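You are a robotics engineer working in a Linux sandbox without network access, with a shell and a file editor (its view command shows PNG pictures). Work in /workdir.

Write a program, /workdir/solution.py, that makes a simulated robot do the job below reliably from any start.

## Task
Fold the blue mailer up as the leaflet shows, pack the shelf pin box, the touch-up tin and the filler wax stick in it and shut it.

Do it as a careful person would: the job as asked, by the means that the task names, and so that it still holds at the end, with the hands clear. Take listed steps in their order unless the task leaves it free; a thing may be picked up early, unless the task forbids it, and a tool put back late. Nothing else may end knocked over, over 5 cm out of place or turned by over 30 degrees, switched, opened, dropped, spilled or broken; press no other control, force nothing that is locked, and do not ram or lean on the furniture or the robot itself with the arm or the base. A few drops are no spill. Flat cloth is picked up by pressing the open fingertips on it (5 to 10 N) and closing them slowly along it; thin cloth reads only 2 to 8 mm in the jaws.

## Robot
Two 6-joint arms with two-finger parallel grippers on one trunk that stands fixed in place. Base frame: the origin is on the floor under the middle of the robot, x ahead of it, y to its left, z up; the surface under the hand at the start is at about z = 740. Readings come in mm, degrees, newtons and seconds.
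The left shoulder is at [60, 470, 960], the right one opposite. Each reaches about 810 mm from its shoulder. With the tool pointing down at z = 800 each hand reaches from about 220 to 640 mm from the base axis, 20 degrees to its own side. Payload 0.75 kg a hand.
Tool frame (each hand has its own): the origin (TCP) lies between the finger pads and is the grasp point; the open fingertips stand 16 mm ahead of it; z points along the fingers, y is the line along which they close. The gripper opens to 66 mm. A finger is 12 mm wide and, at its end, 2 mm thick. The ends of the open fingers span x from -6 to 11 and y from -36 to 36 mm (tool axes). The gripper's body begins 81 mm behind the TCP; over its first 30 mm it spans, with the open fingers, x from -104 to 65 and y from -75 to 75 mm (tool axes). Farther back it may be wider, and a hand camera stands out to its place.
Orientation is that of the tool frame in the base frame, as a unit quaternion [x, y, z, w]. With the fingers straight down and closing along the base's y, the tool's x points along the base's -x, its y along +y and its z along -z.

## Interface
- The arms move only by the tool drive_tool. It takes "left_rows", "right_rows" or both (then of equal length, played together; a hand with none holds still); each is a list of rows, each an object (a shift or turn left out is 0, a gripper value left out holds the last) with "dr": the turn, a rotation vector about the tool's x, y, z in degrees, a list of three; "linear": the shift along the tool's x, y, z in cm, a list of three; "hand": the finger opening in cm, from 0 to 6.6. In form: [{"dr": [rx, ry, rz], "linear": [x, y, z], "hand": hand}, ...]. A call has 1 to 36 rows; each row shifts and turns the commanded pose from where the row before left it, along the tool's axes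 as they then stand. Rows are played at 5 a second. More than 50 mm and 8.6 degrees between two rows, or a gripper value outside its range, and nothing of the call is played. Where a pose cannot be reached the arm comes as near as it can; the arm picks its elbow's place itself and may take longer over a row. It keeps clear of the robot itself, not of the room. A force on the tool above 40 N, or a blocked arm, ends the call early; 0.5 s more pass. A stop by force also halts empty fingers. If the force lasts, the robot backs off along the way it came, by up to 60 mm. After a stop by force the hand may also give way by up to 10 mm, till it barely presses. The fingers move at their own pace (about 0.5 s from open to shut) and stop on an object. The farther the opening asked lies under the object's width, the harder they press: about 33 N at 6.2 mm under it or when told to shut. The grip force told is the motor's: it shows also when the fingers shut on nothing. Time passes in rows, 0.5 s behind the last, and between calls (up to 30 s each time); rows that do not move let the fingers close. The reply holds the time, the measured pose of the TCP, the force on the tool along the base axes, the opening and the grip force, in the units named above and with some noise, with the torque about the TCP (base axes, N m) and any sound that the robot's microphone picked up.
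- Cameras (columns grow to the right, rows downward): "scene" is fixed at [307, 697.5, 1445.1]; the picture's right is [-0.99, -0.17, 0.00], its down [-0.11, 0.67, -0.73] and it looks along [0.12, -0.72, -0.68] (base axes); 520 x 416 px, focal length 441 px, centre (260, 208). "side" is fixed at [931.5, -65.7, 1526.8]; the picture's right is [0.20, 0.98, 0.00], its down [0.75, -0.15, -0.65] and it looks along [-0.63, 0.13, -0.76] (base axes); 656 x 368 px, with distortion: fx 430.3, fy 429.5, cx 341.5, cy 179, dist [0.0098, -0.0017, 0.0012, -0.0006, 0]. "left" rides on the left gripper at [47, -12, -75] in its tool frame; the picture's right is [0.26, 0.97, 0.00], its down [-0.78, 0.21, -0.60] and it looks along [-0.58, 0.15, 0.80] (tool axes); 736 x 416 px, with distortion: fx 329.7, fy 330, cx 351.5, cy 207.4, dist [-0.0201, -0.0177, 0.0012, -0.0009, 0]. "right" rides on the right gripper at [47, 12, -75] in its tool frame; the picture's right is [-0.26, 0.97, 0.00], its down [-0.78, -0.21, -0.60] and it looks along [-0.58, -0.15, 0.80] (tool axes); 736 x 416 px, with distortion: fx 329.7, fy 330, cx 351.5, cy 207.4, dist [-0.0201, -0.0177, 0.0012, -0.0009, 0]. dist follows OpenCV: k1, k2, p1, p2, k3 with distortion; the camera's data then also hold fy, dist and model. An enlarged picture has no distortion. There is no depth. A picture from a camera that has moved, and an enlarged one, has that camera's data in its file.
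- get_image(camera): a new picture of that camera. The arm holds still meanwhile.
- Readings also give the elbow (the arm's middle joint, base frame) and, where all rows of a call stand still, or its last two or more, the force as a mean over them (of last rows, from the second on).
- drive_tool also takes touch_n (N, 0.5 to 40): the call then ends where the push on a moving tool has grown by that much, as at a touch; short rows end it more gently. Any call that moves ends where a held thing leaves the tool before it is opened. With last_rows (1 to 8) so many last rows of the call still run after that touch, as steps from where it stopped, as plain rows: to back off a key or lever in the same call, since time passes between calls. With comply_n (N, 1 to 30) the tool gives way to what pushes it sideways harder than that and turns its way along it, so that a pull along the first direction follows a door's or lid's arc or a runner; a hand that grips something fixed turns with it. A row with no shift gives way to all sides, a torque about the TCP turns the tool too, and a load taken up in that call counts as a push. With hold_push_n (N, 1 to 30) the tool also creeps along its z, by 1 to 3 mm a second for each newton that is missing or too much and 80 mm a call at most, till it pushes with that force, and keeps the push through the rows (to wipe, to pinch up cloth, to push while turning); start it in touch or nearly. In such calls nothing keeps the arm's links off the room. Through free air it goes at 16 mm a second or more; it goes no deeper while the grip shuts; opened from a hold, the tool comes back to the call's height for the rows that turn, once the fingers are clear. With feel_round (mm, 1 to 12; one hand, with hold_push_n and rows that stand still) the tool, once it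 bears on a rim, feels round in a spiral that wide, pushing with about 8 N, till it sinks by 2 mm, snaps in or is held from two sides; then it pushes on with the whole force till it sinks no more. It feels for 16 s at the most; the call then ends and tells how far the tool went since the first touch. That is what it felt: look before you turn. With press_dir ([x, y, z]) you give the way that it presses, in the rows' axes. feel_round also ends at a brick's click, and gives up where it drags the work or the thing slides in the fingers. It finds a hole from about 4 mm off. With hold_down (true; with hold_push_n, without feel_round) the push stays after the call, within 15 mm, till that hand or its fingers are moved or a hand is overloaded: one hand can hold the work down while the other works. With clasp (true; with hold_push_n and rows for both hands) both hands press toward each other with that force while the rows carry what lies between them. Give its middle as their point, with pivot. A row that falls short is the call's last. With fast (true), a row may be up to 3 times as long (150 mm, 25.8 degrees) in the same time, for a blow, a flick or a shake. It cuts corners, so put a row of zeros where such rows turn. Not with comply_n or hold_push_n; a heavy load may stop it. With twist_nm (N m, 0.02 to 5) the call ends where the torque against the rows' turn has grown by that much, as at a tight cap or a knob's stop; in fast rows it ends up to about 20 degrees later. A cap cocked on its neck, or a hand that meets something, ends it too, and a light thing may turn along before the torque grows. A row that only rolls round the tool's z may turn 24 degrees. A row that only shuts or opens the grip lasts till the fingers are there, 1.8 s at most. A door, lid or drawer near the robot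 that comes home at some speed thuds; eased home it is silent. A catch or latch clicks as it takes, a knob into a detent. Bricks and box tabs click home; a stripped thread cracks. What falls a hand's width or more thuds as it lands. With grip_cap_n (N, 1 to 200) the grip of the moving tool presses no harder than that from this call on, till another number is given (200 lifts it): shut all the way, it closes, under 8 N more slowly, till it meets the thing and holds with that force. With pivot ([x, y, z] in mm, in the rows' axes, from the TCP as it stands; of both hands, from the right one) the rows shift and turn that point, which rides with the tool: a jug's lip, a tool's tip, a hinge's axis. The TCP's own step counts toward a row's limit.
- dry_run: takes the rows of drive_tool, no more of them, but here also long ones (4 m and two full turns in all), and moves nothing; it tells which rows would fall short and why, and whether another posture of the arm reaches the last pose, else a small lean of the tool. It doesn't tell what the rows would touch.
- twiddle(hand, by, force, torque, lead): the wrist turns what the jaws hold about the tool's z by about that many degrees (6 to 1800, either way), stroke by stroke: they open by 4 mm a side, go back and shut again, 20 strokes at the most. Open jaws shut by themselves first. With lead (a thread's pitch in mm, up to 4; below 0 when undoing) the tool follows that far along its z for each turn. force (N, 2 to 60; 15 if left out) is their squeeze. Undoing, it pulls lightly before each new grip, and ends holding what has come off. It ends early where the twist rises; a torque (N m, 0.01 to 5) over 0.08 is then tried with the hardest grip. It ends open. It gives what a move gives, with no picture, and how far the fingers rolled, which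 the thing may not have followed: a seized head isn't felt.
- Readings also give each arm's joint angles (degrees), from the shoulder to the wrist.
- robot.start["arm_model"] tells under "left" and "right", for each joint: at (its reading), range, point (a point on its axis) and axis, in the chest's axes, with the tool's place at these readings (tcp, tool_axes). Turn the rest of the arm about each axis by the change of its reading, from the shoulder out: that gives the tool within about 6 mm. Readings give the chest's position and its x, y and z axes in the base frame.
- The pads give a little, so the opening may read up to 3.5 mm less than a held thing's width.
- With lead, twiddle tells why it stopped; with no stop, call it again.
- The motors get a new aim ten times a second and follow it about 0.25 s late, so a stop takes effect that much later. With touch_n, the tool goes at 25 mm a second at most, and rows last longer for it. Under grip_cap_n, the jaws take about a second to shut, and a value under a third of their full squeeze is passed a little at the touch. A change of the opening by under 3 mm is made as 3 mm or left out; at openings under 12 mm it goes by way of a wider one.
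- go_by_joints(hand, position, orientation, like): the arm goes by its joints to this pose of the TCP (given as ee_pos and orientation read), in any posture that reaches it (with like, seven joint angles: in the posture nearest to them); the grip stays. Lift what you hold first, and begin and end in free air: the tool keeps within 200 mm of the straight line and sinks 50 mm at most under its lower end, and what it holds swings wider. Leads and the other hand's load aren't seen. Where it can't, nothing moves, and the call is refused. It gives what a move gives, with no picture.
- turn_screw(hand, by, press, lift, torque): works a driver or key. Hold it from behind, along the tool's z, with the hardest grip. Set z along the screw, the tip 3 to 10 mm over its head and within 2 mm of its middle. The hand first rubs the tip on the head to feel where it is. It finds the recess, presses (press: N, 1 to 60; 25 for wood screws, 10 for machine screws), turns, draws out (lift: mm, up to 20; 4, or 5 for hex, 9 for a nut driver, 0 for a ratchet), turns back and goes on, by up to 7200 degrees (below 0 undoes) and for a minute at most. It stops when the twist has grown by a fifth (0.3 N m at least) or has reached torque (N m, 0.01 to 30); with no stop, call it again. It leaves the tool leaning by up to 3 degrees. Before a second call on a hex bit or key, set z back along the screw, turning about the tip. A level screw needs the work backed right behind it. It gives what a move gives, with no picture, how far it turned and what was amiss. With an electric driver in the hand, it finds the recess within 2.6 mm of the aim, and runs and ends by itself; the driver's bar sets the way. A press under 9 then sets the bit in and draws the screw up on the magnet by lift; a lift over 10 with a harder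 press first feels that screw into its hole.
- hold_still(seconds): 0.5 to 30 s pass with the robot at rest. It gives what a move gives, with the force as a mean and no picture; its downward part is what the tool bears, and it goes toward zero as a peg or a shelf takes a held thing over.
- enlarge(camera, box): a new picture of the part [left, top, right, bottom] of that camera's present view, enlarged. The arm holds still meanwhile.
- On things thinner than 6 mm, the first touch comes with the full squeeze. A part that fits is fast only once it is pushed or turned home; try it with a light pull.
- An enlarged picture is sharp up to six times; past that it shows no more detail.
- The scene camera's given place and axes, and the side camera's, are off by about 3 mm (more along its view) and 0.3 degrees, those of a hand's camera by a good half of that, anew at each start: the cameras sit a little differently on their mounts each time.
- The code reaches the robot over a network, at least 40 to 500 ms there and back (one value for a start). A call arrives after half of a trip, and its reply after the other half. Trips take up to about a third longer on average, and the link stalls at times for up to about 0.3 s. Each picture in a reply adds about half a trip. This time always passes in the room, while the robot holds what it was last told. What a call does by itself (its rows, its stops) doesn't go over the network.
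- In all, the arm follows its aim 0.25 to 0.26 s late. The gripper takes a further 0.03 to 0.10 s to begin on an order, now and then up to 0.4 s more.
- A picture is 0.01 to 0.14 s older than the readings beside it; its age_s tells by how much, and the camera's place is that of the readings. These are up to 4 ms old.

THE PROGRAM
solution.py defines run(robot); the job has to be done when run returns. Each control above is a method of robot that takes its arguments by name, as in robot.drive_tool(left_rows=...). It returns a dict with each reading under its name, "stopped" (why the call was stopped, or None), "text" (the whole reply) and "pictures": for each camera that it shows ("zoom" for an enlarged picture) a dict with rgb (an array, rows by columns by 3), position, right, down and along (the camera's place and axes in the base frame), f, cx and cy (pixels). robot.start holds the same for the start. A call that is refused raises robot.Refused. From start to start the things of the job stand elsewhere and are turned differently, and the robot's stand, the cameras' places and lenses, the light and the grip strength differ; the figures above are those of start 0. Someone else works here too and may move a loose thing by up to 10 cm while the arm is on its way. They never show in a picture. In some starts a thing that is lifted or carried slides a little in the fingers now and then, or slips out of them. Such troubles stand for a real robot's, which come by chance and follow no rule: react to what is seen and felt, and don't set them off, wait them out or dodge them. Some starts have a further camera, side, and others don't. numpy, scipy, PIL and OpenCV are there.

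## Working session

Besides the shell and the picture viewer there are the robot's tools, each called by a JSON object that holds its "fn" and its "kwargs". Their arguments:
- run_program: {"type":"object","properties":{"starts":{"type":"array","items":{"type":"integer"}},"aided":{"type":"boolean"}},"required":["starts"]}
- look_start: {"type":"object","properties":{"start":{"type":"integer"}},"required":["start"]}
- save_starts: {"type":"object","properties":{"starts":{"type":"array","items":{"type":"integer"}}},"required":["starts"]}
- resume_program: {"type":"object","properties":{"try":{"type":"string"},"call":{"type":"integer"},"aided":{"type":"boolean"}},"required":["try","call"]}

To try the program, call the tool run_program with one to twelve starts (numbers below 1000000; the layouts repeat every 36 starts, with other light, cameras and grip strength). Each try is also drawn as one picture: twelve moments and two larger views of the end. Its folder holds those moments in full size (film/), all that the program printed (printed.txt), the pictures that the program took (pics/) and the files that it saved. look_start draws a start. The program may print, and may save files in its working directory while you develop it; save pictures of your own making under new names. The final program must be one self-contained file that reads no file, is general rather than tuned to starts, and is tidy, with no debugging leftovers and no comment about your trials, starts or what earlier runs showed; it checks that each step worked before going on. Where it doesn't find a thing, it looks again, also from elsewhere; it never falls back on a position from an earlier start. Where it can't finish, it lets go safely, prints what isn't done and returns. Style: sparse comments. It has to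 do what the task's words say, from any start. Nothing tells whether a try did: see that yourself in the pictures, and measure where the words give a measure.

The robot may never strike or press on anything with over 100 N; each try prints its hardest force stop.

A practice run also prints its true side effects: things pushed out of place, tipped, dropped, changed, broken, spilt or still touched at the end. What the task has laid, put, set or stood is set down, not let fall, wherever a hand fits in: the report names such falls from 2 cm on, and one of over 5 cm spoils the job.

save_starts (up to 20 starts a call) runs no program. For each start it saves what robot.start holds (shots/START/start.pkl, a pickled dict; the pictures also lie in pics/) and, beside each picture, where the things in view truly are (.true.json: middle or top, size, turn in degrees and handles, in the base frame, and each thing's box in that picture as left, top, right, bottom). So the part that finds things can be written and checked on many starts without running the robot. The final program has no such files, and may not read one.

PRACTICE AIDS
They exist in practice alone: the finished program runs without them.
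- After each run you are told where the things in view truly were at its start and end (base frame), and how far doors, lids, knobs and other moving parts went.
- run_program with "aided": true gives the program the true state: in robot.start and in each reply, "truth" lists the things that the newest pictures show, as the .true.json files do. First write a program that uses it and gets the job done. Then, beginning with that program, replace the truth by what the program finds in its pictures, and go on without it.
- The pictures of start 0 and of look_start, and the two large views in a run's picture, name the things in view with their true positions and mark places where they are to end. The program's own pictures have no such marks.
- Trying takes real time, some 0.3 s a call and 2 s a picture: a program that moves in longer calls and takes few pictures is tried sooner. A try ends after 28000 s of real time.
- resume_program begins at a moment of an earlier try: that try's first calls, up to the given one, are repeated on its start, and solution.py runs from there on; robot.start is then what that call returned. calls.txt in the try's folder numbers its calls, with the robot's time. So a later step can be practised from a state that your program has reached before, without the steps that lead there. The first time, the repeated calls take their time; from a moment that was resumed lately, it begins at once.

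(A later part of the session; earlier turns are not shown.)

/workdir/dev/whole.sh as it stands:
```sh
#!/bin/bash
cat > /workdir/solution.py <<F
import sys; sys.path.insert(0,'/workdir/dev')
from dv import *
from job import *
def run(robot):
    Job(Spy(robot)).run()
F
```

{"fn": "run_program", "kwargs": {"starts": [54,56,57,58,59,60], "aided": false}}

```text
start 54: the program ran to its end; ended at 1890 s after 735 calls; force stops 0; side effects: none; picture: runs/076_start54/film.png
truly, at the start (base frame, mm): blue mailer middle [325.0, 136.0, 741.0], turned -69.0 degrees; shelf pin box middle [388.0, 353.0, 749.0], turned -87.0 degrees; blue mailer inside top [328.0, 138.0, 743.0], turned -69.0 degrees; touch-up tin middle [495.0, 415.0, 749.0], turned -110.0 degrees; filler wax stick middle [468.0, -152.0, 748.0], turned -37.0 degrees; blue mailer right front ear middle [287.0, 0.0, 741.0], turned to -0.0 degrees (shut 90.0, open 0.0); blue mailer right outer wall middle [369.0, 20.0, 741.0], turned to -0.0 degrees (shut 90.0, open 0.0); blue mailer left inner wall middle [256.0, 315.0, 741.0], turned to 0.0 degrees (shut 90.0, open 0.0); blue mailer left back ear middle [362.0, 272.0, 741.0], turned to 0.0 degrees (shut 90.0, open 0.0); blue mailer right wall top middle [381.0, -11.0, 741.0], turned to 0.0 degrees (shut 90.0, open 0.0); blue mailer left wall top middle [268.0, 284.0, 741.0], turned to 0.0 degrees (shut 90.0, open 0.0); blue mailer front wall middle [246.0, 106.0, 741.0], turned to 0.0 degrees (shut 90.0, open 0.0); blue mailer left outer wall middle [280.0, 252.0, 741.0], turned to -0.0 degrees (shut 90.0, open 0.0); blue mailer right inner wall middle [393.0, -42.0, 741.0], turned to 0.0 degrees (shut 90.0, open 0.0); blue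 mailer left lid wing middle [444.0, 294.0, 741.0], turned to 0.0 degrees (shut 90.0, open 0.0); blue mailer right back ear middle [443.0, 60.0, 741.0], turned to 0.0 degrees (shut 90.0, open 0.0)
truly, at the end (base frame, mm): blue mailer middle [360.0, 18.0, 741.0], turned -104.0 degrees; shelf pin box middle [372.0, 54.0, 752.0], turned 167.0 degrees; blue mailer inside top [364.0, 17.0, 743.0], turned -104.0 degrees; touch-up tin middle [351.0, -33.0, 752.0], turned 156.0 degrees; filler wax stick middle [363.0, 13.0, 751.0], turned -12.0 degrees; blue mailer tuck flap middle [306.0, 31.0, 862.0], turned to 51.6 degrees (shut 90.0, open 0.0); blue mailer left lid wing middle [376.0, 98.0, 818.0], turned to 92.6 degrees (shut 90.0, open 0.0); blue mailer left wall top middle [381.0, 106.0, 803.0], turned to 89.9 degrees (shut 90.0, open 0.0); blue mailer right lid wing middle [339.0, -59.0, 818.0], turned to 94.3 degrees (shut 90.0, open 0.0); blue mailer right wall top middle [339.0, -69.0, 802.0], turned to 93.4 degrees (shut 90.0, open 0.0); blue mailer left front ear middle [352.0, 113.0, 770.0], turned to 89.5 degrees (shut 90.0, open 0.0); blue mailer lid middle [371.0, 16.0, 835.0], turned to 50.3 degrees (shut 90.0, open 0.0); blue mailer left outer wall middle [382.0, 109.0, 772.0], turned to 89.6 degrees (shut 90.0, open 0.0); blue mailer left inner wall middle [380.0, 102.0, 773.0], turned to 89.4 degrees (shut 90.0, open 0.0); blue mailer right outer wall middle [338.0, -73.0, 772.0], turned to 89.6 degrees (shut 90.0, open 0.0); blue mailer right inner wall middle [339.0, -66.0, 772.0], turned to 85.9 degrees (shut 90.0, open 0.0)
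truly, parts that move: blue mailer right front ear turns from 90 (shut) to 0 (open) degrees: -0 at the start, -62.6 to 172 on the way, 90 at the end; blue mailer right outer wall turns from 90 (shut) to 0 (open) degrees: -0 at the start, -0 to 90.7 on the way, 89.6 at the end; blue mailer left inner wall turns from 90 (shut) to 0 (open) degrees: 0 at the start, -0.1 to 108.8 on the way, 89.4 at the end; blue mailer left back ear turns from 90 (shut) to 0 (open) degrees: 0 at the start, -69.8 to 158.6 on the way, 89.5 at the end; blue mailer right wall top turns from 90 (shut) to 0 (open) degrees: 0 at the start, -0.1 to 98.7 on the way, 93.4 at the end; blue mailer left wall top turns from 90 (shut) to 0 (open) degrees: 0 at the start, -0.1 to 98 on the way, 89.9 at the end; blue mailer front wall turns from 90 (shut) to 0 (open) degrees: 0 at the start, 0 to 156.1 on the way, 90.9 at the end; blue mailer left outer wall turns from 90 (shut) to 0 (open) degrees: -0 at the start, -0 to 90.4 on the way, 89.6 at the end
Not done: shutting the lid

start 56: the program ran to its end; ended at 1448 s after 600 calls; force stops 0; side effects: none; picture: runs/076_start56/film.png
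truly, at the start (base frame, mm): blue mailer middle [327.0, 48.0, 741.0], turned -85.0 degrees; shelf pin box middle [444.0, 351.0, 749.0], turned -74.0 degrees; blue mailer inside top [331.0, 49.0, 743.0], turned -85.0 degrees; touch-up tin middle [631.0, 354.0, 749.0], turned -130.0 degrees; filler wax stick middle [451.0, -154.0, 748.0], turned -19.0 degrees; blue mailer right outer wall middle [337.0, -75.0, 741.0], turned to -0.0 degrees (shut 90.0, open 0.0); blue mailer right back ear middle [419.0, -58.0, 741.0], turned to 0.0 degrees (shut 90.0, open 0.0); blue mailer right wall top middle [340.0, -109.0, 741.0], turned to 0.0 degrees (shut 90.0, open 0.0); blue mailer right inner wall middle [342.0, -142.0, 741.0], turned to 0.0 degrees (shut 90.0, open 0.0); blue mailer right front ear middle [253.0, -72.0, 741.0], turned to -0.0 degrees (shut 90.0, open 0.0); blue mailer back wall middle [411.0, 55.0, 741.0], turned to -0.0 degrees (shut 90.0, open 0.0); blue mailer front wall middle [243.0, 42.0, 741.0], turned to 0.0 degrees (shut 90.0, open 0.0); blue mailer right lid wing middle [503.0, -42.0, 741.0], turned to 0.0 degrees (shut 90.0, open 0.0); blue mailer lid middle [494.0, 62.0, 741.0], turned to -0.0 degrees (shut 90.0, open 0.0); blue mailer left back ear middle [401.0, 168.0, 741.0], turned to 0.0 degrees (shut 90.0, open 0.0); blue mailer left outer wall middle [317.0, 172.0, 741.0], turned to -0.0 degrees (shut 90.0, open 0.0)
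truly, at the end (base frame, mm): blue mailer middle [343.0, 10.0, 741.0], turned -88.0 degrees; shelf pin box middle [348.0, 49.0, 752.0], turned -179.0 degrees; blue mailer inside top [347.0, 10.0, 743.0], turned -88.0 degrees; touch-up tin middle [347.0, -36.0, 752.0], turned 152.0 degrees; filler wax stick middle [348.0, 8.0, 751.0], turned 1.0 degrees; blue mailer left wall top middle [340.0, 100.0, 802.0], turned to 90.9 degrees (shut 90.0, open 0.0); blue mailer right wall top middle [345.0, -80.0, 802.0], turned to 93.1 degrees (shut 90.0, open 0.0); blue mailer left outer wall middle [340.0, 103.0, 772.0], turned to 89.5 degrees (shut 90.0, open 0.0); blue mailer left front ear middle [310.0, 99.0, 771.0], turned to 89.5 degrees (shut 90.0, open 0.0); blue mailer left lid wing middle [341.0, 90.0, 778.0], turned to 94.4 degrees (shut 90.0, open 0.0); blue mailer left inner wall middle [340.0, 96.0, 772.0], turned to 88.5 degrees (shut 90.0, open 0.0); blue mailer right front ear middle [315.0, -81.0, 771.0], turned to 89.8 degrees (shut 90.0, open 0.0); blue mailer right outer wall middle [345.0, -84.0, 772.0], turned to 89.6 degrees (shut 90.0, open 0.0); blue mailer left back ear middle [370.0, 101.0, 770.0], turned to 89.5 degrees (shut 90.0, open 0.0); blue mailer right lid wing middle [346.0, -70.0, 778.0], turned to 94.4 degrees (shut 90.0, open 0.0); blue mailer right inner wall middle [345.0, -76.0, 772.0], turned to 86.3 degrees (shut 90.0, open 0.0)
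truly, parts that move: blue mailer right outer wall turns from 90 (shut) to 0 (open) degrees: -0 at the start, -0 to 90.5 on the way, 89.6 at the end; blue mailer right back ear turns from 90 (shut) to 0 (open) degrees: 0 at the start, -30.7 to 144.3 on the way, 89.5 at the end; blue mailer right wall top turns from 90 (shut) to 0 (open) degrees: 0 at the start, -0.2 to 99 on the way, 93.1 at the end; blue mailer right inner wall turns from 90 (shut) to 0 (open) degrees: 0 at the start, 0 to 107.9 on the way, 86.3 at the end; blue mailer right front ear turns from 90 (shut) to 0 (open) degrees: -0 at the start, -59.1 to 163 on the way, 89.8 at the end; blue mailer back wall turns from 90 (shut) to 0 (open) degrees: -0 at the start, -0 to 158.1 on the way, 91.1 at the end; blue mailer front wall turns from 90 (shut) to 0 (open) degrees: 0 at the start, 0 to 155.1 on the way, 89.3 at the end; blue mailer right lid wing turns from 90 (shut) to 0 (open) degrees: 0 at the start, 0 to 158 on the way, 94.4 at the end

start 57: the program ran to its end; ended at 2092 s after 727 calls; force stops 0; side effects: none; picture: runs/076_start57/film.png
truly, at the start (base frame, mm): blue mailer middle [329.0, 127.0, 741.0], turned -74.0 degrees; shelf pin box middle [405.0, 415.0, 749.0], turned -48.0 degrees; blue mailer inside top [333.0, 128.0, 743.0], turned -74.0 degrees; touch-up tin middle [520.0, 374.0, 749.0], turned -111.0 degrees; filler wax stick middle [638.0, -158.0, 748.0], turned -25.0 degrees; blue mailer right front ear middle [281.0, -6.0, 741.0], turned to -0.0 degrees (shut 90.0, open 0.0); blue mailer right outer wall middle [364.0, 8.0, 741.0], turned to -0.0 degrees (shut 90.0, open 0.0); blue mailer right wall top middle [374.0, -24.0, 741.0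], turned to 0.0 degrees (shut 90.0, open 0.0); blue mailer front wall middle [248.0, 103.0, 741.0], turned to 0.0 degrees (shut 90.0, open 0.0); blue mailer right inner wall middle [383.0, -56.0, 741.0], turned to 0.0 degrees (shut 90.0, open 0.0); blue mailer right back ear middle [441.0, 41.0, 741.0], turned to 0.0 degrees (shut 90.0, open 0.0); blue mailer back wall middle [410.0, 151.0, 741.0], turned to -0.0 degrees (shut 90.0, open 0.0); blue mailer left front ear middle [217.0, 212.0, 741.0], turned to -0.0 degrees (shut 90.0, open 0.0); blue mailer right lid wing middle [519.0, 74.0, 741.0], turned to 0.0 degrees (shut 90.0, open 0.0); blue mailer left outer wall middle [294.0, 246.0, 741.0], turned to -0.0 degrees (shut 90.0, open 0.0); blue mailer left lid wing middle [460.0, 275.0, 741.0], turned to 0.0 degrees (shut 90.0, open 0.0)
truly, at the end (base frame, mm): blue mailer middle [347.0, 6.0, 741.0], turned -91.0 degrees; shelf pin box middle [353.0, 41.0, 752.0], turned 179.0 degrees; blue mailer inside top [351.0, 6.0, 743.0], turned -91.0 degrees; touch-up tin middle [347.0, -45.0, 752.0], turned 170.0 degrees; filler wax stick middle [352.0, -1.0, 751.0], turned -1.0 degrees; blue mailer left lid wing middle [346.0, 87.0, 820.0], turned to 93.8 degrees (shut 90.0, open 0.0); blue mailer right lid wing middle [344.0, -75.0, 820.0], turned to 91.7 degrees (shut 90.0, open 0.0); blue mailer right wall top middle [346.0, -84.0, 802.0], turned to 90.5 degrees (shut 90.0, open 0.0); blue mailer tuck flap middle [293.0, 7.0, 866.0], turned to 49.7 degrees (shut 90.0, open 0.0); blue mailer left wall top middle [348.0, 96.0, 802.0], turned to 90.6 degrees (shut 90.0, open 0.0); blue mailer right outer wall middle [346.0, -88.0, 772.0], turned to 89.6 degrees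 (shut 90.0, open 0.0); blue mailer right front ear middle [316.0, -84.0, 770.0], turned to 89.8 degrees (shut 90.0, open 0.0); blue mailer left front ear middle [319.0, 97.0, 770.0], turned to 89.5 degrees (shut 90.0, open 0.0); blue mailer left outer wall middle [349.0, 100.0, 772.0], turned to 89.6 degrees (shut 90.0, open 0.0); blue mailer right inner wall middle [346.0, -80.0, 772.0], turned to 88.8 degrees (shut 90.0, open 0.0); blue mailer left inner wall middle [348.0, 92.0, 772.0], turned to 88.7 degrees (shut 90.0, open 0.0)
truly, parts that move: blue mailer right front ear turns from 90 (shut) to 0 (open) degrees: -0 at the start, -60.7 to 159.4 on the way, 89.8 at the end; blue mailer right outer wall turns from 90 (shut) to 0 (open) degrees: -0 at the start, -0 to 90.4 on the way, 89.6 at the end; blue mailer right wall top turns from 90 (shut) to 0 (open) degrees: 0 at the start, 0 to 98.6 on the way, 90.5 at the end; blue mailer front wall turns from 90 (shut) to 0 (open) degrees: 0 at the start, 0 to 155.6 on the way, 90.9 at the end; blue mailer right inner wall turns from 90 (shut) to 0 (open) degrees: 0 at the start, 0 to 108.6 on the way, 88.8 at the end; blue mailer right back ear turns from 90 (shut) to 0 (open) degrees: 0 at the start, -32.3 to 143.4 on the way, 89.5 at the end; blue mailer back wall turns from 90 (shut) to 0 (open) degrees: -0 at the start, -0 to 158.7 on the way, 91.1 at the end; blue mailer left front ear turns from 90 (shut) to 0 (open) degrees: -0 at the start, -60.7 to 164.5 on the way, 89.5 at the end
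Not done: shutting the lid

start 58: the program ran to its end; ended at 1578 s after 582 calls; force stops 0; side effects: none; picture: runs/076_start58/film.png
truly, at the start (base frame, mm): blue mailer middle [376.0, 13.0, 741.0], turned -62.0 degrees; shelf pin box middle [430.0, 319.0, 749.0], turned -45.0 degrees; blue mailer inside top [379.0, 14.0, 743.0], turned -62.0 degrees; touch-up tin middle [541.0, 353.0, 749.0], turned -71.0 degrees; filler wax stick middle [595.0, -181.0, 748.0], turned -36.0 degrees; blue mailer left inner wall middle [287.0, 182.0, 741.0], turned to 0.0 degrees (shut 90.0, open 0.0); blue mailer front wall middle [301.0, -26.0, 741.0], turned to 0.0 degrees (shut 90.0, open 0.0); blue mailer left wall top middle [303.0, 153.0, 741.0], turned to 0.0 degrees (shut 90.0, open 0.0); blue mailer left back ear middle [397.0, 152.0, 741.0], turned to 0.0 degrees (shut 90.0, open 0.0); blue mailer left outer wall middle [318.0, 123.0, 741.0], turned to -0.0 degrees (shut 90.0, open 0.0); blue mailer right front ear middle [354.0, -127.0, 741.0], turned to -0.0 degrees (shut 90.0, open 0.0); blue mailer left lid wing middle [476.0, 183.0, 741.0], turned to 0.0 degrees (shut 90.0, open 0.0); blue mailer left front ear middle [249.0, 75.0, 741.0], turned to -0.0 degrees (shut 90.0, open 0.0); blue mailer right outer wall middle [433.0, -97.0, 741.0], turned to -0.0 degrees (shut 90.0, open 0.0); blue mailer right wall top middle [449.0, -127.0, 741.0], turned to 0.0 degrees (shut 90.0, open 0.0); blue mailer back wall middle [451.0, 52.0, 741.0], turned to -0.0 degrees (shut 90.0, open 0.0)
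truly, at the end (base frame, mm): blue mailer middle [348.0, 13.0, 741.0], turned -87.0 degrees; shelf pin box middle [348.0, 50.0, 752.0], turned -177.0 degrees; blue mailer inside top [352.0, 13.0, 743.0], turned -87.0 degrees; touch-up tin middle [351.0, -37.0, 752.0], turned -145.0 degrees; filler wax stick middle [349.0, 8.0, 751.0], turned 3.0 degrees; blue mailer left wall top middle [343.0, 103.0, 802.0], turned to 93.6 degrees (shut 90.0, open 0.0); blue mailer right wall top middle [352.0, -77.0, 802.0], turned to 91.0 degrees (shut 90.0, open 0.0); blue mailer left outer wall middle [343.0, 107.0, 772.0], turned to 89.6 degrees (shut 90.0, open 0.0); blue mailer left front ear middle [313.0, 102.0, 771.0], turned to 89.5 degrees (shut 90.0, open 0.0); blue mailer left lid wing middle [345.0, 94.0, 778.0], turned to 93.6 degrees (shut 90.0, open 0.0); blue mailer left inner wall middle [343.0, 100.0, 772.0], turned to 85.7 degrees (shut 90.0, open 0.0); blue mailer left back ear middle [373.0, 105.0, 770.0], turned to 89.5 degrees (shut 90.0, open 0.0); blue mailer right front ear middle [321.0, -78.0, 771.0], turned to 89.8 degrees (shut 90.0, open 0.0); blue mailer right outer wall middle [352.0, -80.0, 772.0], turned to 89.6 degrees (shut 90.0, open 0.0); blue mailer right lid wing middle [353.0, -67.0, 778.0], turned to 93.0 degrees (shut 90.0, open 0.0); blue mailer right inner wall middle [352.0, -73.0, 772.0], turned to 88.3 degrees (shut 90.0, open 0.0)
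truly, parts that move: blue mailer left inner wall turns from 90 (shut) to 0 (open) degrees: 0 at the start, 0 to 109.2 on the way, 85.7 at the end; blue mailer front wall turns from 90 (shut) to 0 (open) degrees: 0 at the start, 0 to 154.5 on the way, 89.2 at the end; blue mailer left wall top turns from 90 (shut) to 0 (open) degrees: 0 at the start, -0.1 to 97.9 on the way, 93.6 at the end; blue mailer left back ear turns from 90 (shut) to 0 (open) degrees: 0 at the start, -66 to 159.3 on the way, 89.5 at the end; blue mailer left outer wall turns from 90 (shut) to 0 (open) degrees: -0 at the start, -0.5 to 90.5 on the way, 89.6 at the end; blue mailer right front ear turns from 90 (shut) to 0 (open) degrees: -0 at the start, -57.3 to 167.5 on the way, 89.8 at the end; blue mailer left lid wing turns from 90 (shut) to 0 (open) degrees: 0 at the start, 0 to 156.8 on the way, 93.6 at the end; blue mailer left front ear turns from 90 (shut) to 0 (open) degrees: -0 at the start, -57.3 to 166.7 on the way, 89.5 at the end

start 59: the program ran to its end; ended at 1551 s after 580 calls; force stops 0; side effects: none; picture: runs/076_start59/film.png
truly, at the start (base frame, mm): blue mailer middle [332.0, 17.0, 741.0], turned -96.0 degrees; shelf pin box middle [304.0, 397.0, 749.0], turned -69.0 degrees; blue mailer inside top [336.0, 16.0, 743.0], turned -96.0 degrees; touch-up tin middle [423.0, 319.0, 749.0], turned -62.0 degrees; filler wax stick middle [426.0, -258.0, 748.0], turned -56.0 degrees; blue mailer right outer wall middle [319.0, -106.0, 741.0], turned to -0.0 degrees (shut 90.0, open 0.0); blue mailer right back ear middle [402.0, -105.0, 741.0], turned to 0.0 degrees (shut 90.0, open 0.0); blue mailer right wall top middle [315.0, -140.0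, 741.0], turned to 0.0 degrees (shut 90.0, open 0.0); blue mailer right inner wall middle [311.0, -173.0, 741.0], turned to 0.0 degrees (shut 90.0, open 0.0); blue mailer right front ear middle [237.0, -87.0, 741.0], turned to -0.0 degrees (shut 90.0, open 0.0); blue mailer back wall middle [416.0, 8.0, 741.0], turned to -0.0 degrees (shut 90.0, open 0.0); blue mailer left inner wall middle [352.0, 207.0, 741.0], turned to 0.0 degrees (shut 90.0, open 0.0); blue mailer right lid wing middle [488.0, -105.0, 741.0], turned to 0.0 degrees (shut 90.0, open 0.0); blue mailer front wall middle [248.0, 26.0, 741.0], turned to 0.0 degrees (shut 90.0, open 0.0); blue mailer left wall top middle [349.0, 174.0, 741.0], turned to 0.0 degrees (shut 90.0, open 0.0); blue mailer lid middle [498.0, -1.0, 741.0], turned to -0.0 degrees (shut 90.0, open 0.0)
truly, at the end (base frame, mm): blue mailer middle [346.0, 7.0, 741.0], turned -89.0 degrees; shelf pin box middle [348.0, 43.0, 752.0], turned -179.0 degrees; blue mailer inside top [350.0, 7.0, 743.0], turned -89.0 degrees; touch-up tin middle [349.0, -44.0, 752.0], turned -143.0 degrees; filler wax stick middle [350.0, 1.0, 751.0], turned 2.0 degrees; blue mailer left wall top middle [344.0, 97.0, 803.0], turned to 87.7 degrees (shut 90.0, open 0.0); blue mailer right wall top middle [348.0, -84.0, 802.0], turned to 91.1 degrees (shut 90.0, open 0.0); blue mailer left front ear middle [314.0, 96.0, 771.0], turned to 89.5 degrees (shut 90.0, open 0.0); blue mailer left outer wall middle [344.0, 100.0, 772.0], turned to 89.5 degrees (shut 90.0, open 0.0); blue mailer left lid wing middle [345.0, 88.0, 778.0], turned to 92.3 degrees (shut 90.0, open 0.0); blue mailer left inner wall middle [344.0, 93.0, 773.0], turned to 91.7 degrees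 (shut 90.0, open 0.0); blue mailer right front ear middle [318.0, -84.0, 771.0], turned to 89.9 degrees (shut 90.0, open 0.0); blue mailer right outer wall middle [348.0, -87.0, 772.0], turned to 89.6 degrees (shut 90.0, open 0.0); blue mailer left back ear middle [374.0, 97.0, 770.0], turned to 89.5 degrees (shut 90.0, open 0.0); blue mailer right lid wing middle [349.0, -74.0, 778.0], turned to 92.7 degrees (shut 90.0, open 0.0); blue mailer right inner wall middle [348.0, -80.0, 772.0], turned to 88.2 degrees (shut 90.0, open 0.0)
truly, parts that move: blue mailer right outer wall turns from 90 (shut) to 0 (open) degrees: -0 at the start, -0 to 90.4 on the way, 89.6 at the end; blue mailer right back ear turns from 90 (shut) to 0 (open) degrees: 0 at the start, -52.6 to 144 on the way, 89.5 at the end; blue mailer right wall top turns from 90 (shut) to 0 (open) degrees: 0 at the start, 0 to 99 on the way, 91.1 at the end; blue mailer right inner wall turns from 90 (shut) to 0 (open) degrees: 0 at the start, 0 to 108.4 on the way, 88.2 at the end; blue mailer right front ear turns from 90 (shut) to 0 (open) degrees: -0 at the start, -55.2 to 165.5 on the way, 89.9 at the end; blue mailer back wall turns from 90 (shut) to 0 (open) degrees: -0 at the start, -0.4 to 160.3 on the way, 91.2 at the end; blue mailer left inner wall turns from 90 (shut) to 0 (open) degrees: 0 at the start, -0.1 to 108.5 on the way, 91.7 at the end; blue mailer right lid wing turns from 90 (shut) to 0 (open) degrees: 0 at the start, -0.6 to 155.1 on the way, 92.7 at the end

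start 60: the program ran to its end; ended at 1663 s after 645 calls; force stops 1, the hardest at 40 N; side effects: none; picture: runs/076_start60/film.png
truly, at the start (base frame, mm): blue mailer middle [339.0, 17.0, 741.0], turned -87.0 degrees; shelf pin box middle [440.0, 306.0, 749.0], turned -62.0 degrees; blue mailer inside top [343.0, 17.0, 743.0], turned -87.0 degrees; touch-up tin middle [442.0, 410.0, 749.0], turned -102.0 degrees; filler wax stick middle [638.0, -150.0, 748.0], turned -15.0 degrees; blue mailer right outer wall middle [346.0, -107.0, 741.0], turned to -0.0 degrees (shut 90.0, open 0.0); blue mailer left inner wall middle [329.0, 208.0, 741.0], turned to 0.0 degrees (shut 90.0, open 0.0); blue mailer back wall middle [424.0, 22.0, 741.0], turned to -0.0 degrees (shut 90.0, open 0.0); blue mailer front wall middle [255.0, 13.0, 741.0], turned to 0.0 degrees (shut 90.0, open 0.0); blue mailer left back ear middle [416.0, 135.0, 741.0], turned to 0.0 degrees (shut 90.0, open 0.0); blue mailer right back ear middle [428.0, -92.0, 741.0], turned to 0.0 degrees (shut 90.0, open 0.0); blue mailer left wall top middle [331.0, 175.0, 741.0], turned to 0.0 degrees (shut 90.0, open 0.0); blue mailer right front ear middle [262.0, -101.0, 741.0], turned to -0.0 degrees (shut 90.0, open 0.0); blue mailer right wall top middle [348.0, -141.0, 741.0], turned to 0.0 degrees (shut 90.0, open 0.0); blue mailer left lid wing middle [501.0, 130.0, 741.0], turned to 0.0 degrees (shut 90.0, open 0.0); blue mailer left outer wall middle [332.0, 141.0, 741.0], turned to -0.0 degrees (shut 90.0, open 0.0)
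truly, at the end (base frame, mm): blue mailer middle [359.0, 5.0, 741.0], turned -89.0 degrees; shelf pin box middle [361.0, 44.0, 752.0], turned -179.0 degrees; blue mailer inside top [363.0, 5.0, 743.0], turned -89.0 degrees; touch-up tin middle [362.0, -42.0, 752.0], turned 178.0 degrees; filler wax stick middle [361.0, 2.0, 751.0], turned 1.0 degrees; blue mailer left wall top middle [357.0, 95.0, 803.0], turned to 89.6 degrees (shut 90.0, open 0.0); blue mailer right wall top middle [361.0, -85.0, 802.0], turned to 93.7 degrees (shut 90.0, open 0.0); blue mailer left front ear middle [326.0, 95.0, 771.0], turned to 89.5 degrees (shut 90.0, open 0.0); blue mailer left outer wall middle [357.0, 99.0, 772.0], turned to 89.5 degrees (shut 90.0, open 0.0); blue mailer left lid wing middle [358.0, 86.0, 778.0], turned to 93.3 degrees (shut 90.0, open 0.0); blue mailer left inner wall middle [357.0, 92.0, 773.0], turned to 89.8 degrees (shut 90.0, open 0.0); blue mailer right front ear middle [330.0, -85.0, 771.0], turned to 89.7 degrees (shut 90.0, open 0.0); blue mailer right outer wall middle [361.0, -88.0, 772.0], turned to 89.6 degrees (shut 90.0, open 0.0); blue mailer right lid wing middle [362.0, -76.0, 778.0], turned to 92.3 degrees (shut 90.0, open 0.0); blue mailer left back ear middle [387.0, 96.0, 770.0], turned to 89.5 degrees (shut 90.0, open 0.0); blue mailer right inner wall middle [361.0, -81.0, 772.0], turned to 85.7 degrees (shut 90.0, open 0.0)
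truly, parts that move: blue mailer right outer wall turns from 90 (shut) to 0 (open) degrees: -0 at the start, -0 to 90.5 on the way, 89.6 at the end; blue mailer left inner wall turns from 90 (shut) to 0 (open) degrees: 0 at the start, 0 to 109.5 on the way, 89.8 at the end; blue mailer back wall turns from 90 (shut) to 0 (open) degrees: -0 at the start, -0.5 to 159.8 on the way, 91.2 at the end; blue mailer front wall turns from 90 (shut) to 0 (open) degrees: 0 at the start, 0 to 153.4 on the way, 89.2 at the end; blue mailer left back ear turns from 90 (shut) to 0 (open) degrees: 0 at the start, -69.2 to 148.8 on the way, 89.5 at the end; blue mailer right back ear turns from 90 (shut) to 0 (open) degrees: 0 at the start, -49.5 to 141.7 on the way, 89.5 at the end; blue mailer left wall top turns from 90 (shut) to 0 (open) degrees: 0 at the start, -0.5 to 98 on the way, 89.6 at the end; blue mailer right front ear turns from 90 (shut) to 0 (open) degrees: -0 at the start, -53.5 to 166.7 on the way, 89.7 at the end
```

```bash
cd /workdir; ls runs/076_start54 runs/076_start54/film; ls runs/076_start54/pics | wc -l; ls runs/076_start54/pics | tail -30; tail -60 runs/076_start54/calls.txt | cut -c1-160
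```

```text
runs/076_start54:
calls.txt
film
film.png
pics
printed.txt
solution.py

runs/076_start54/film:
00_0s.png
01_67s.png
02_121s.png
03_199s.png
04_274s.png
05_430s.png
06_606s.png
07_899s.png
08_1052s.png
09_1302s.png
10_1537s.png
11_1890s.png
386
726_zoom.json
726_zoom.png
727_zoom.json
727_zoom.png
728_zoom.json
728_zoom.png
748_zoom.json
748_zoom.png
749_zoom.json
749_zoom.png
750_zoom.json
750_zoom.png
751_zoom.json
751_zoom.png
771_zoom.json
771_zoom.png
772_zoom.json
772_zoom.png
773_zoom.json
773_zoom.png
774_zoom.json
774_zoom.png
793_zoom.json
793_zoom.png
794_zoom.json
794_zoom.png
795_zoom.json
795_zoom.png
796_zoom.json
796_zoom.png
676 1699.8 s drive_tool
677 1702.3 s drive_tool
678 1706.6 s drive_tool
679 1708.4 s drive_tool
680 1710.8 s drive_tool
681 1713.4 s drive_tool
682 1715.0 s drive_tool
683 1716.3 s drive_tool
684 1731.9 s hold_still
685 1734.0 s drive_tool
686 1737.2 s drive_tool
687 1741.5 s drive_tool
688 1741.5 s enlarge
689 1741.6 s enlarge
690 1741.7 s enlarge
691 1741.8 s enlarge
692 1761.0 s drive_tool
693 1763.2 s drive_tool
694 1764.5 s drive_tool
695 1767.1 s drive_tool
696 1769.3 s drive_tool
697 1772.8 s drive_tool
698 1775.4 s drive_tool
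699 1778.1 s drive_tool
700 1782.0 s drive_tool
701 1784.2 s drive_tool
702 1786.6 s drive_tool
703 1789.2 s drive_tool
704 1790.5 s drive_tool
705 1791.9 s drive_tool
706 1807.5 s hold_still
707 1809.6 s drive_tool
708 1812.6 s drive_tool
709 1817.0 s drive_tool
710 1817.0 s enlarge
711 1817.1 s enlarge
712 1817.2 s enlarge
713 1817.4 s enlarge
714 1833.5 s drive_tool
715 1835.8 s drive_tool
716 1837.2 s drive_tool
717 1839.8 s drive_tool
718 1841.9 s drive_tool
719 1845.5 s drive_tool
720 1848.1 s drive_tool
721 1850.7 s drive_tool
722 1854.4 s drive_tool
723 1856.7 s drive_tool
724 1859.1 s drive_tool
725 1861.7 s drive_tool
726 1863.0 s drive_tool
727 1864.5 s drive_tool
728 1880.0 s hold_still
729 1882.2 s drive_tool
730 1885.1 s drive_tool
731 1889.7 s drive_tool
732 1889.8 s enlarge
733 1889.8 s enlarge
734 1889.9 s enlarge
735 1890.0 s enlarge
```

View /workdir/runs/076_start54/film.png

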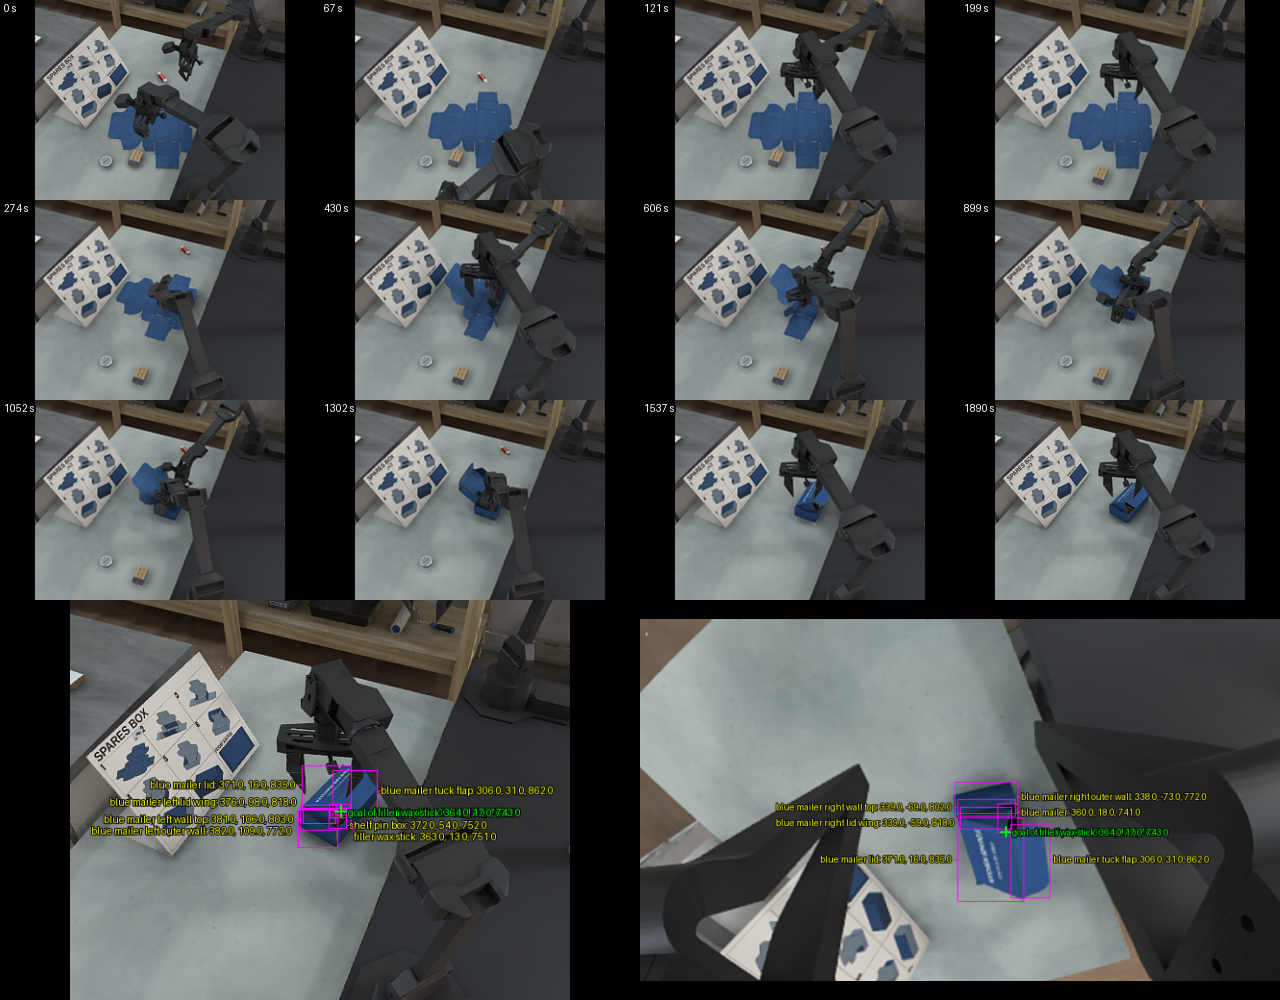

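View /workdir/runs/076_start57/film.png

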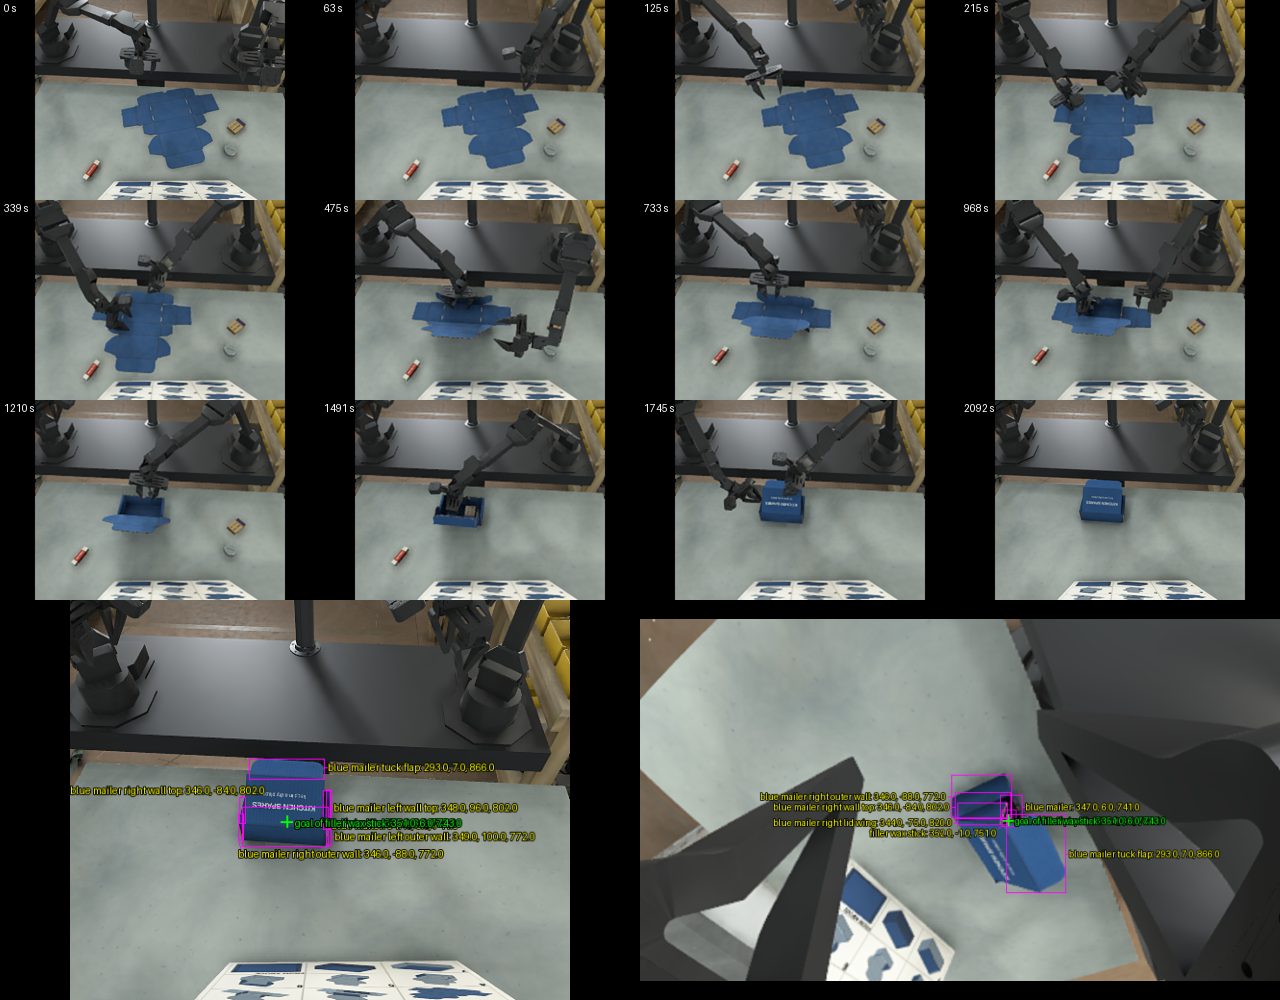

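```bash
cd /workdir && sed -n 545,615p runs/076_start54/calls.txt | awk '{printf "%s %s %s; ", $1,$2,substr($4,1,5)}'; echo; cat dev/s.sh dev/b.sh dev/res.sh; for r in runs/074_start* runs/070_start4[356] runs/072_start{44,52,55,65}; do echo $r; grep -E " lid 1| shut " $r/log.txt | head -8 | cut -c1-130 | awk '{$1="";print}' | sed -E 's/ (rt|ri|lt|li|front|back|rfe|lfe|lbe|rbe)=[-0-9]+//g' | sed -n '3,5p'; done; bash dev/whole.sh
```

```text
545 1343.4 enlar; 546 1343.5 enlar; 547 1343.6 enlar; 548 1343.7 enlar; 549 1347.6 drive; 550 1347.6 get_i; 551 1350.9 drive; 552 1353.9 drive; 553 1353.9 get_i; 554 1359.3 drive; 555 1360.7 drive; 556 1360.7 get_i; 557 1362.6 drive; 558 1363.8 drive; 559 1367.6 drive; 560 1372.8 drive; 561 1372.8 get_i; 562 1375.1 drive; 563 1376.9 drive; 564 1378.0 drive; 565 1380.0 drive; 566 1384.0 drive; 567 1384.0 enlar; 568 1384.1 enlar; 569 1384.2 enlar; 570 1384.3 enlar; 571 1388.0 drive; 572 1388.0 get_i; 573 1391.4 drive; 574 1394.4 drive; 575 1394.4 get_i; 576 1396.7 drive; 577 1396.7 get_i; 578 1399.8 drive; 579 1402.6 drive; 580 1402.6 get_i; 581 1406.0 drive; 582 1410.2 drive; 583 1412.4 drive; 584 1413.7 drive; 585 1416.9 drive; 586 1419.1 drive; 587 1423.5 drive; 588 1426.0 drive; 589 1428.4 drive; 590 1432.7 drive; 591 1434.4 drive; 592 1436.8 drive; 593 1439.4 drive; 594 1440.7 drive; 595 1442.1 drive; 596 1457.6 hold_; 597 1460.0 drive; 598 1463.0 drive; 599 1467.1 drive; 600 1467.2 enlar; 601 1467.3 enlar; 602 1467.3 enlar; 603 1467.4 enlar; 604 1482.0 drive; 605 1484.1 drive; 606 1485.5 drive; 607 1488.3 drive; 608 1490.4 drive; 609 1494.0 drive; 610 1496.6 drive; 611 1499.1 drive; 612 1502.9 drive; 613 1504.7 drive; 614 1507.0 drive; 615 1509.6 drive; 
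#!/bin/bash
# one-line-per-start summary of troubles
for d in /workdir/runs/$1*; do echo "## $(basename $d) $(grep -c NOSIDE $d/log.txt | sed 's/1/noside/;s/0//') steps: $(grep == $d/log.txt | awk '{printf "%s ",$1}') $(cut -c1-60 $d/printed.txt | tail -1)"; grep -E "STUCK|OFF|REFUSED|passed its" $d/log.txt | cut -c1-${2:-110}; done
#!/bin/bash
# brief log
for d in /workdir/runs/$1*; do echo "#### $(basename $d)"; grep -E "==|LOOK|STUCK|NOTE|OFF|REFUSED|shut" $d/log.txt | sed -E 's/ (lfe|lbe|rfe|rbe|lo|lt|li|ro|rt|ri|front|back)=(88|89|90|91)\??//g; s/ tilt0//; s/\.0([],])/\1/g; s/err \[[^]]*\]//; s/ +/ /g; s/NOTE drive_tool//' | grep -v "None {.heard.: .click" | grep -v "stops so far" | cut -c1-${2:-130} | tr '\n' '|' | sed 's/|\([0-9]* ==\)/\n\1/g'; echo; tail -3 $d/printed.txt | cut -c1-200; done
#!/bin/bash
# dev/res.sh runs/xxx/sNNN.st [python lines before run]
cat > /workdir/solution.py <<F
import sys; sys.path.insert(0,'/workdir/dev')
from dv import *
from job import *
def run(robot):
    spy=Spy(robot); j=spy.load('$(ls /workdir/runs/$1*/s$2.st)',Job)
    $3
    j.run()
F
runs/074_start47
 lid 137 44.6 [ 6.9 -5.3 -1.2] 0 T 354,4,1 lid=42 tuck=60 lw=94 rw=94
 lid 143 41.2 [-2.1 -0.2 5.5] 0 T 354,4,1 lid=54 tuck=118 lw=94 rw=94
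 lid 158 54.2 [-0.9 1.2 8.4] 0 T 354,4,1 lid=62 tuck=114 lw=94 rw=94
runs/074_start48
 lid 137 43.9 [ 6.8 -7. -2.1] 0 T 367,5,-1 lid=41 tuck=58 lw=95 rw=94
 lid 143 41.3 [-1.7 2.1 5.4] 0 T 367,5,-1 lid=52 tuck=111 lw=95 rw=94
 lid 158 53.8 [-1.2 0.5 4. ] 0 T 367,5,-1 lid=64 tuck=108 lw=95 rw=94
runs/074_start49
 lid 137 43.6 [ 6.6 -5. -1.7] 0 T 359,9,-1 lid=43 tuck=58 lw=93 rw=93
 lid 143 41.6 [-7.7 4.6 3.1] 0 T 360,9,-1 lid=55 tuck=114 lw=93 rw=93
 lid 158 54.1 [-2. 1.3 7.2] 0 T 360,9,-1 lid=65 tuck=109 lw=93 rw=93
runs/074_start50
 lid 137 44.2 [ 6.4 -6.8 -1. ] 0 T 358,9,-2 lid=44 tuck=58 lw=93 rw=93
 lid 143 41.4 [-2.5 0.4 5.8] 0 T 359,9,-2 lid=55 tuck=118 lw=93 rw=93
 lid 158 54.6 [-1.8 1.1 9.2] 0 T 359,9,-2 lid=63 tuck=113 lw=93 rw=93
runs/074_start51
 lid 137 44.8 [ 6. -5.4 -0.5] 0 T 359,5,0 lid=43 tuck=58 lw=93 rw=94
 lid 143 40.8 [-2.3 0.9 6.4] 0 T 359,5,0 lid=56 tuck=115 lw=93 rw=94
 lid 158 53.6 [-1.9 -0.1 5.5] 0 T 359,5,0 lid=65 tuck=112 lw=93 rw=94
runs/074_start53
 lid 137 44.2 [ 8.1 -5.8 -1.8] 0 T 356,6,-2 lid=44 tuck=59 lw=92 rw=93
 lid 143 40.6 [-2.6 0. 5. ] 0 T 356,6,-2 lid=55 tuck=119 lw=92 rw=93
 lid 158 54.3 [-2.7 2.8 8.6] 0 T 356,6,-2 lid=63 tuck=113 lw=92 rw=93
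runs/070_start43
 lid 137 44.5 [ 5.8 -5.6 -0.6] 0 T 360,2,2 lid=44 tuck=59 lw=94 rw=95
 lid 143 41.6 [-1.5 0.1 5. ] 0 T 360,2,2 lid=56 tuck=114 lw=94 rw=95
 lid 158 54.3 [-2.6 1.8 7.4] 0 T 360,2,2 lid=66 tuck=109 lw=94 rw=95
runs/070_start45
 lid 137 44.4 [ 7.2 -4.4 -0.5] 0 T 364,-1,0 lid=43 tuck=58 lw=94 rw=97
 lid 143 43.0 [-2.3 0.6 4.2] 0 T 364,-1,0 lid=53 tuck=116 lw=94 rw=97
 lid 158 54.3 [-1.3 -1. 6.2] 0 T 364,-1,-1 lid=62 tuck=112 lw=94 rw=96
runs/070_start46
 lid 137 44.5 [ 7.7 -5.6 -1.4] 0 T 363,6,0 lid=44 tuck=59 lw=88 rw=93
 lid 143 41.6 [-1.3 0.6 4.8] 0 T 363,6,0 lid=56 tuck=112 rw=93
 lid 158 54.8 [-0.8 -0.1 6.4] 0 T 363,6,0 lid=66 tuck=105 rw=93
runs/072_start44
 lid 137 44.5 [ 6.8 -6.5 -0.6] 0 T 355,2,0 lid=43 tuck=59 rw=94
 lid 143 43.2 [-0.8 -1.2 6.2] 0 T 355,2,0 lid=54 tuck=115 rw=94
 lid 158 55.8 [-0.7 -0.8 3.5] 0 T 355,2,0 lid=62 tuck=113 rw=94
runs/072_start52
 lid 136 64.2 [ 2.1 -0.7 3.6] 0 T 354,-1,0 lid=44 tuck=58 lw=94 rw=93
 lid 137 43.8 [ 7.4 -5.3 -1. ] 0 T 354,-1,0 lid=43 tuck=58 lw=94 rw=93
 lid 143 42.0 [-1.8 -0.3 4.8] 0 T 354,-1,0 lid=52 tuck=116 lw=94 rw=93
runs/072_start55
 lid 137 44.1 [ 6.6 -5.9 -0.9] 0 T 357,1,0 lid=44 tuck=59 rw=95
 lid 143 40.7 [-1.9 -0.7 5.9] 0 T 357,1,0 lid=56 tuck=116 rw=95
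 lid 158 55.9 [-1.2 0.9 8.3] 0 T 357,1,0 lid=65 tuck=109 rw=95
runs/072_start65
 lid 137 44.0 [ 7.2 -8.1 -1.2] 0 T 363,9,0 lid=42 tuck=59 rw=94
 lid 143 42.8 [-3.4 0. 5. ] 0 T 363,9,0 lid=53 tuck=117 rw=94
 lid 158 54.0 [-1. 1. 6.3] 0 T 363,9,0 lid=62 tuck=113 rw=94
```

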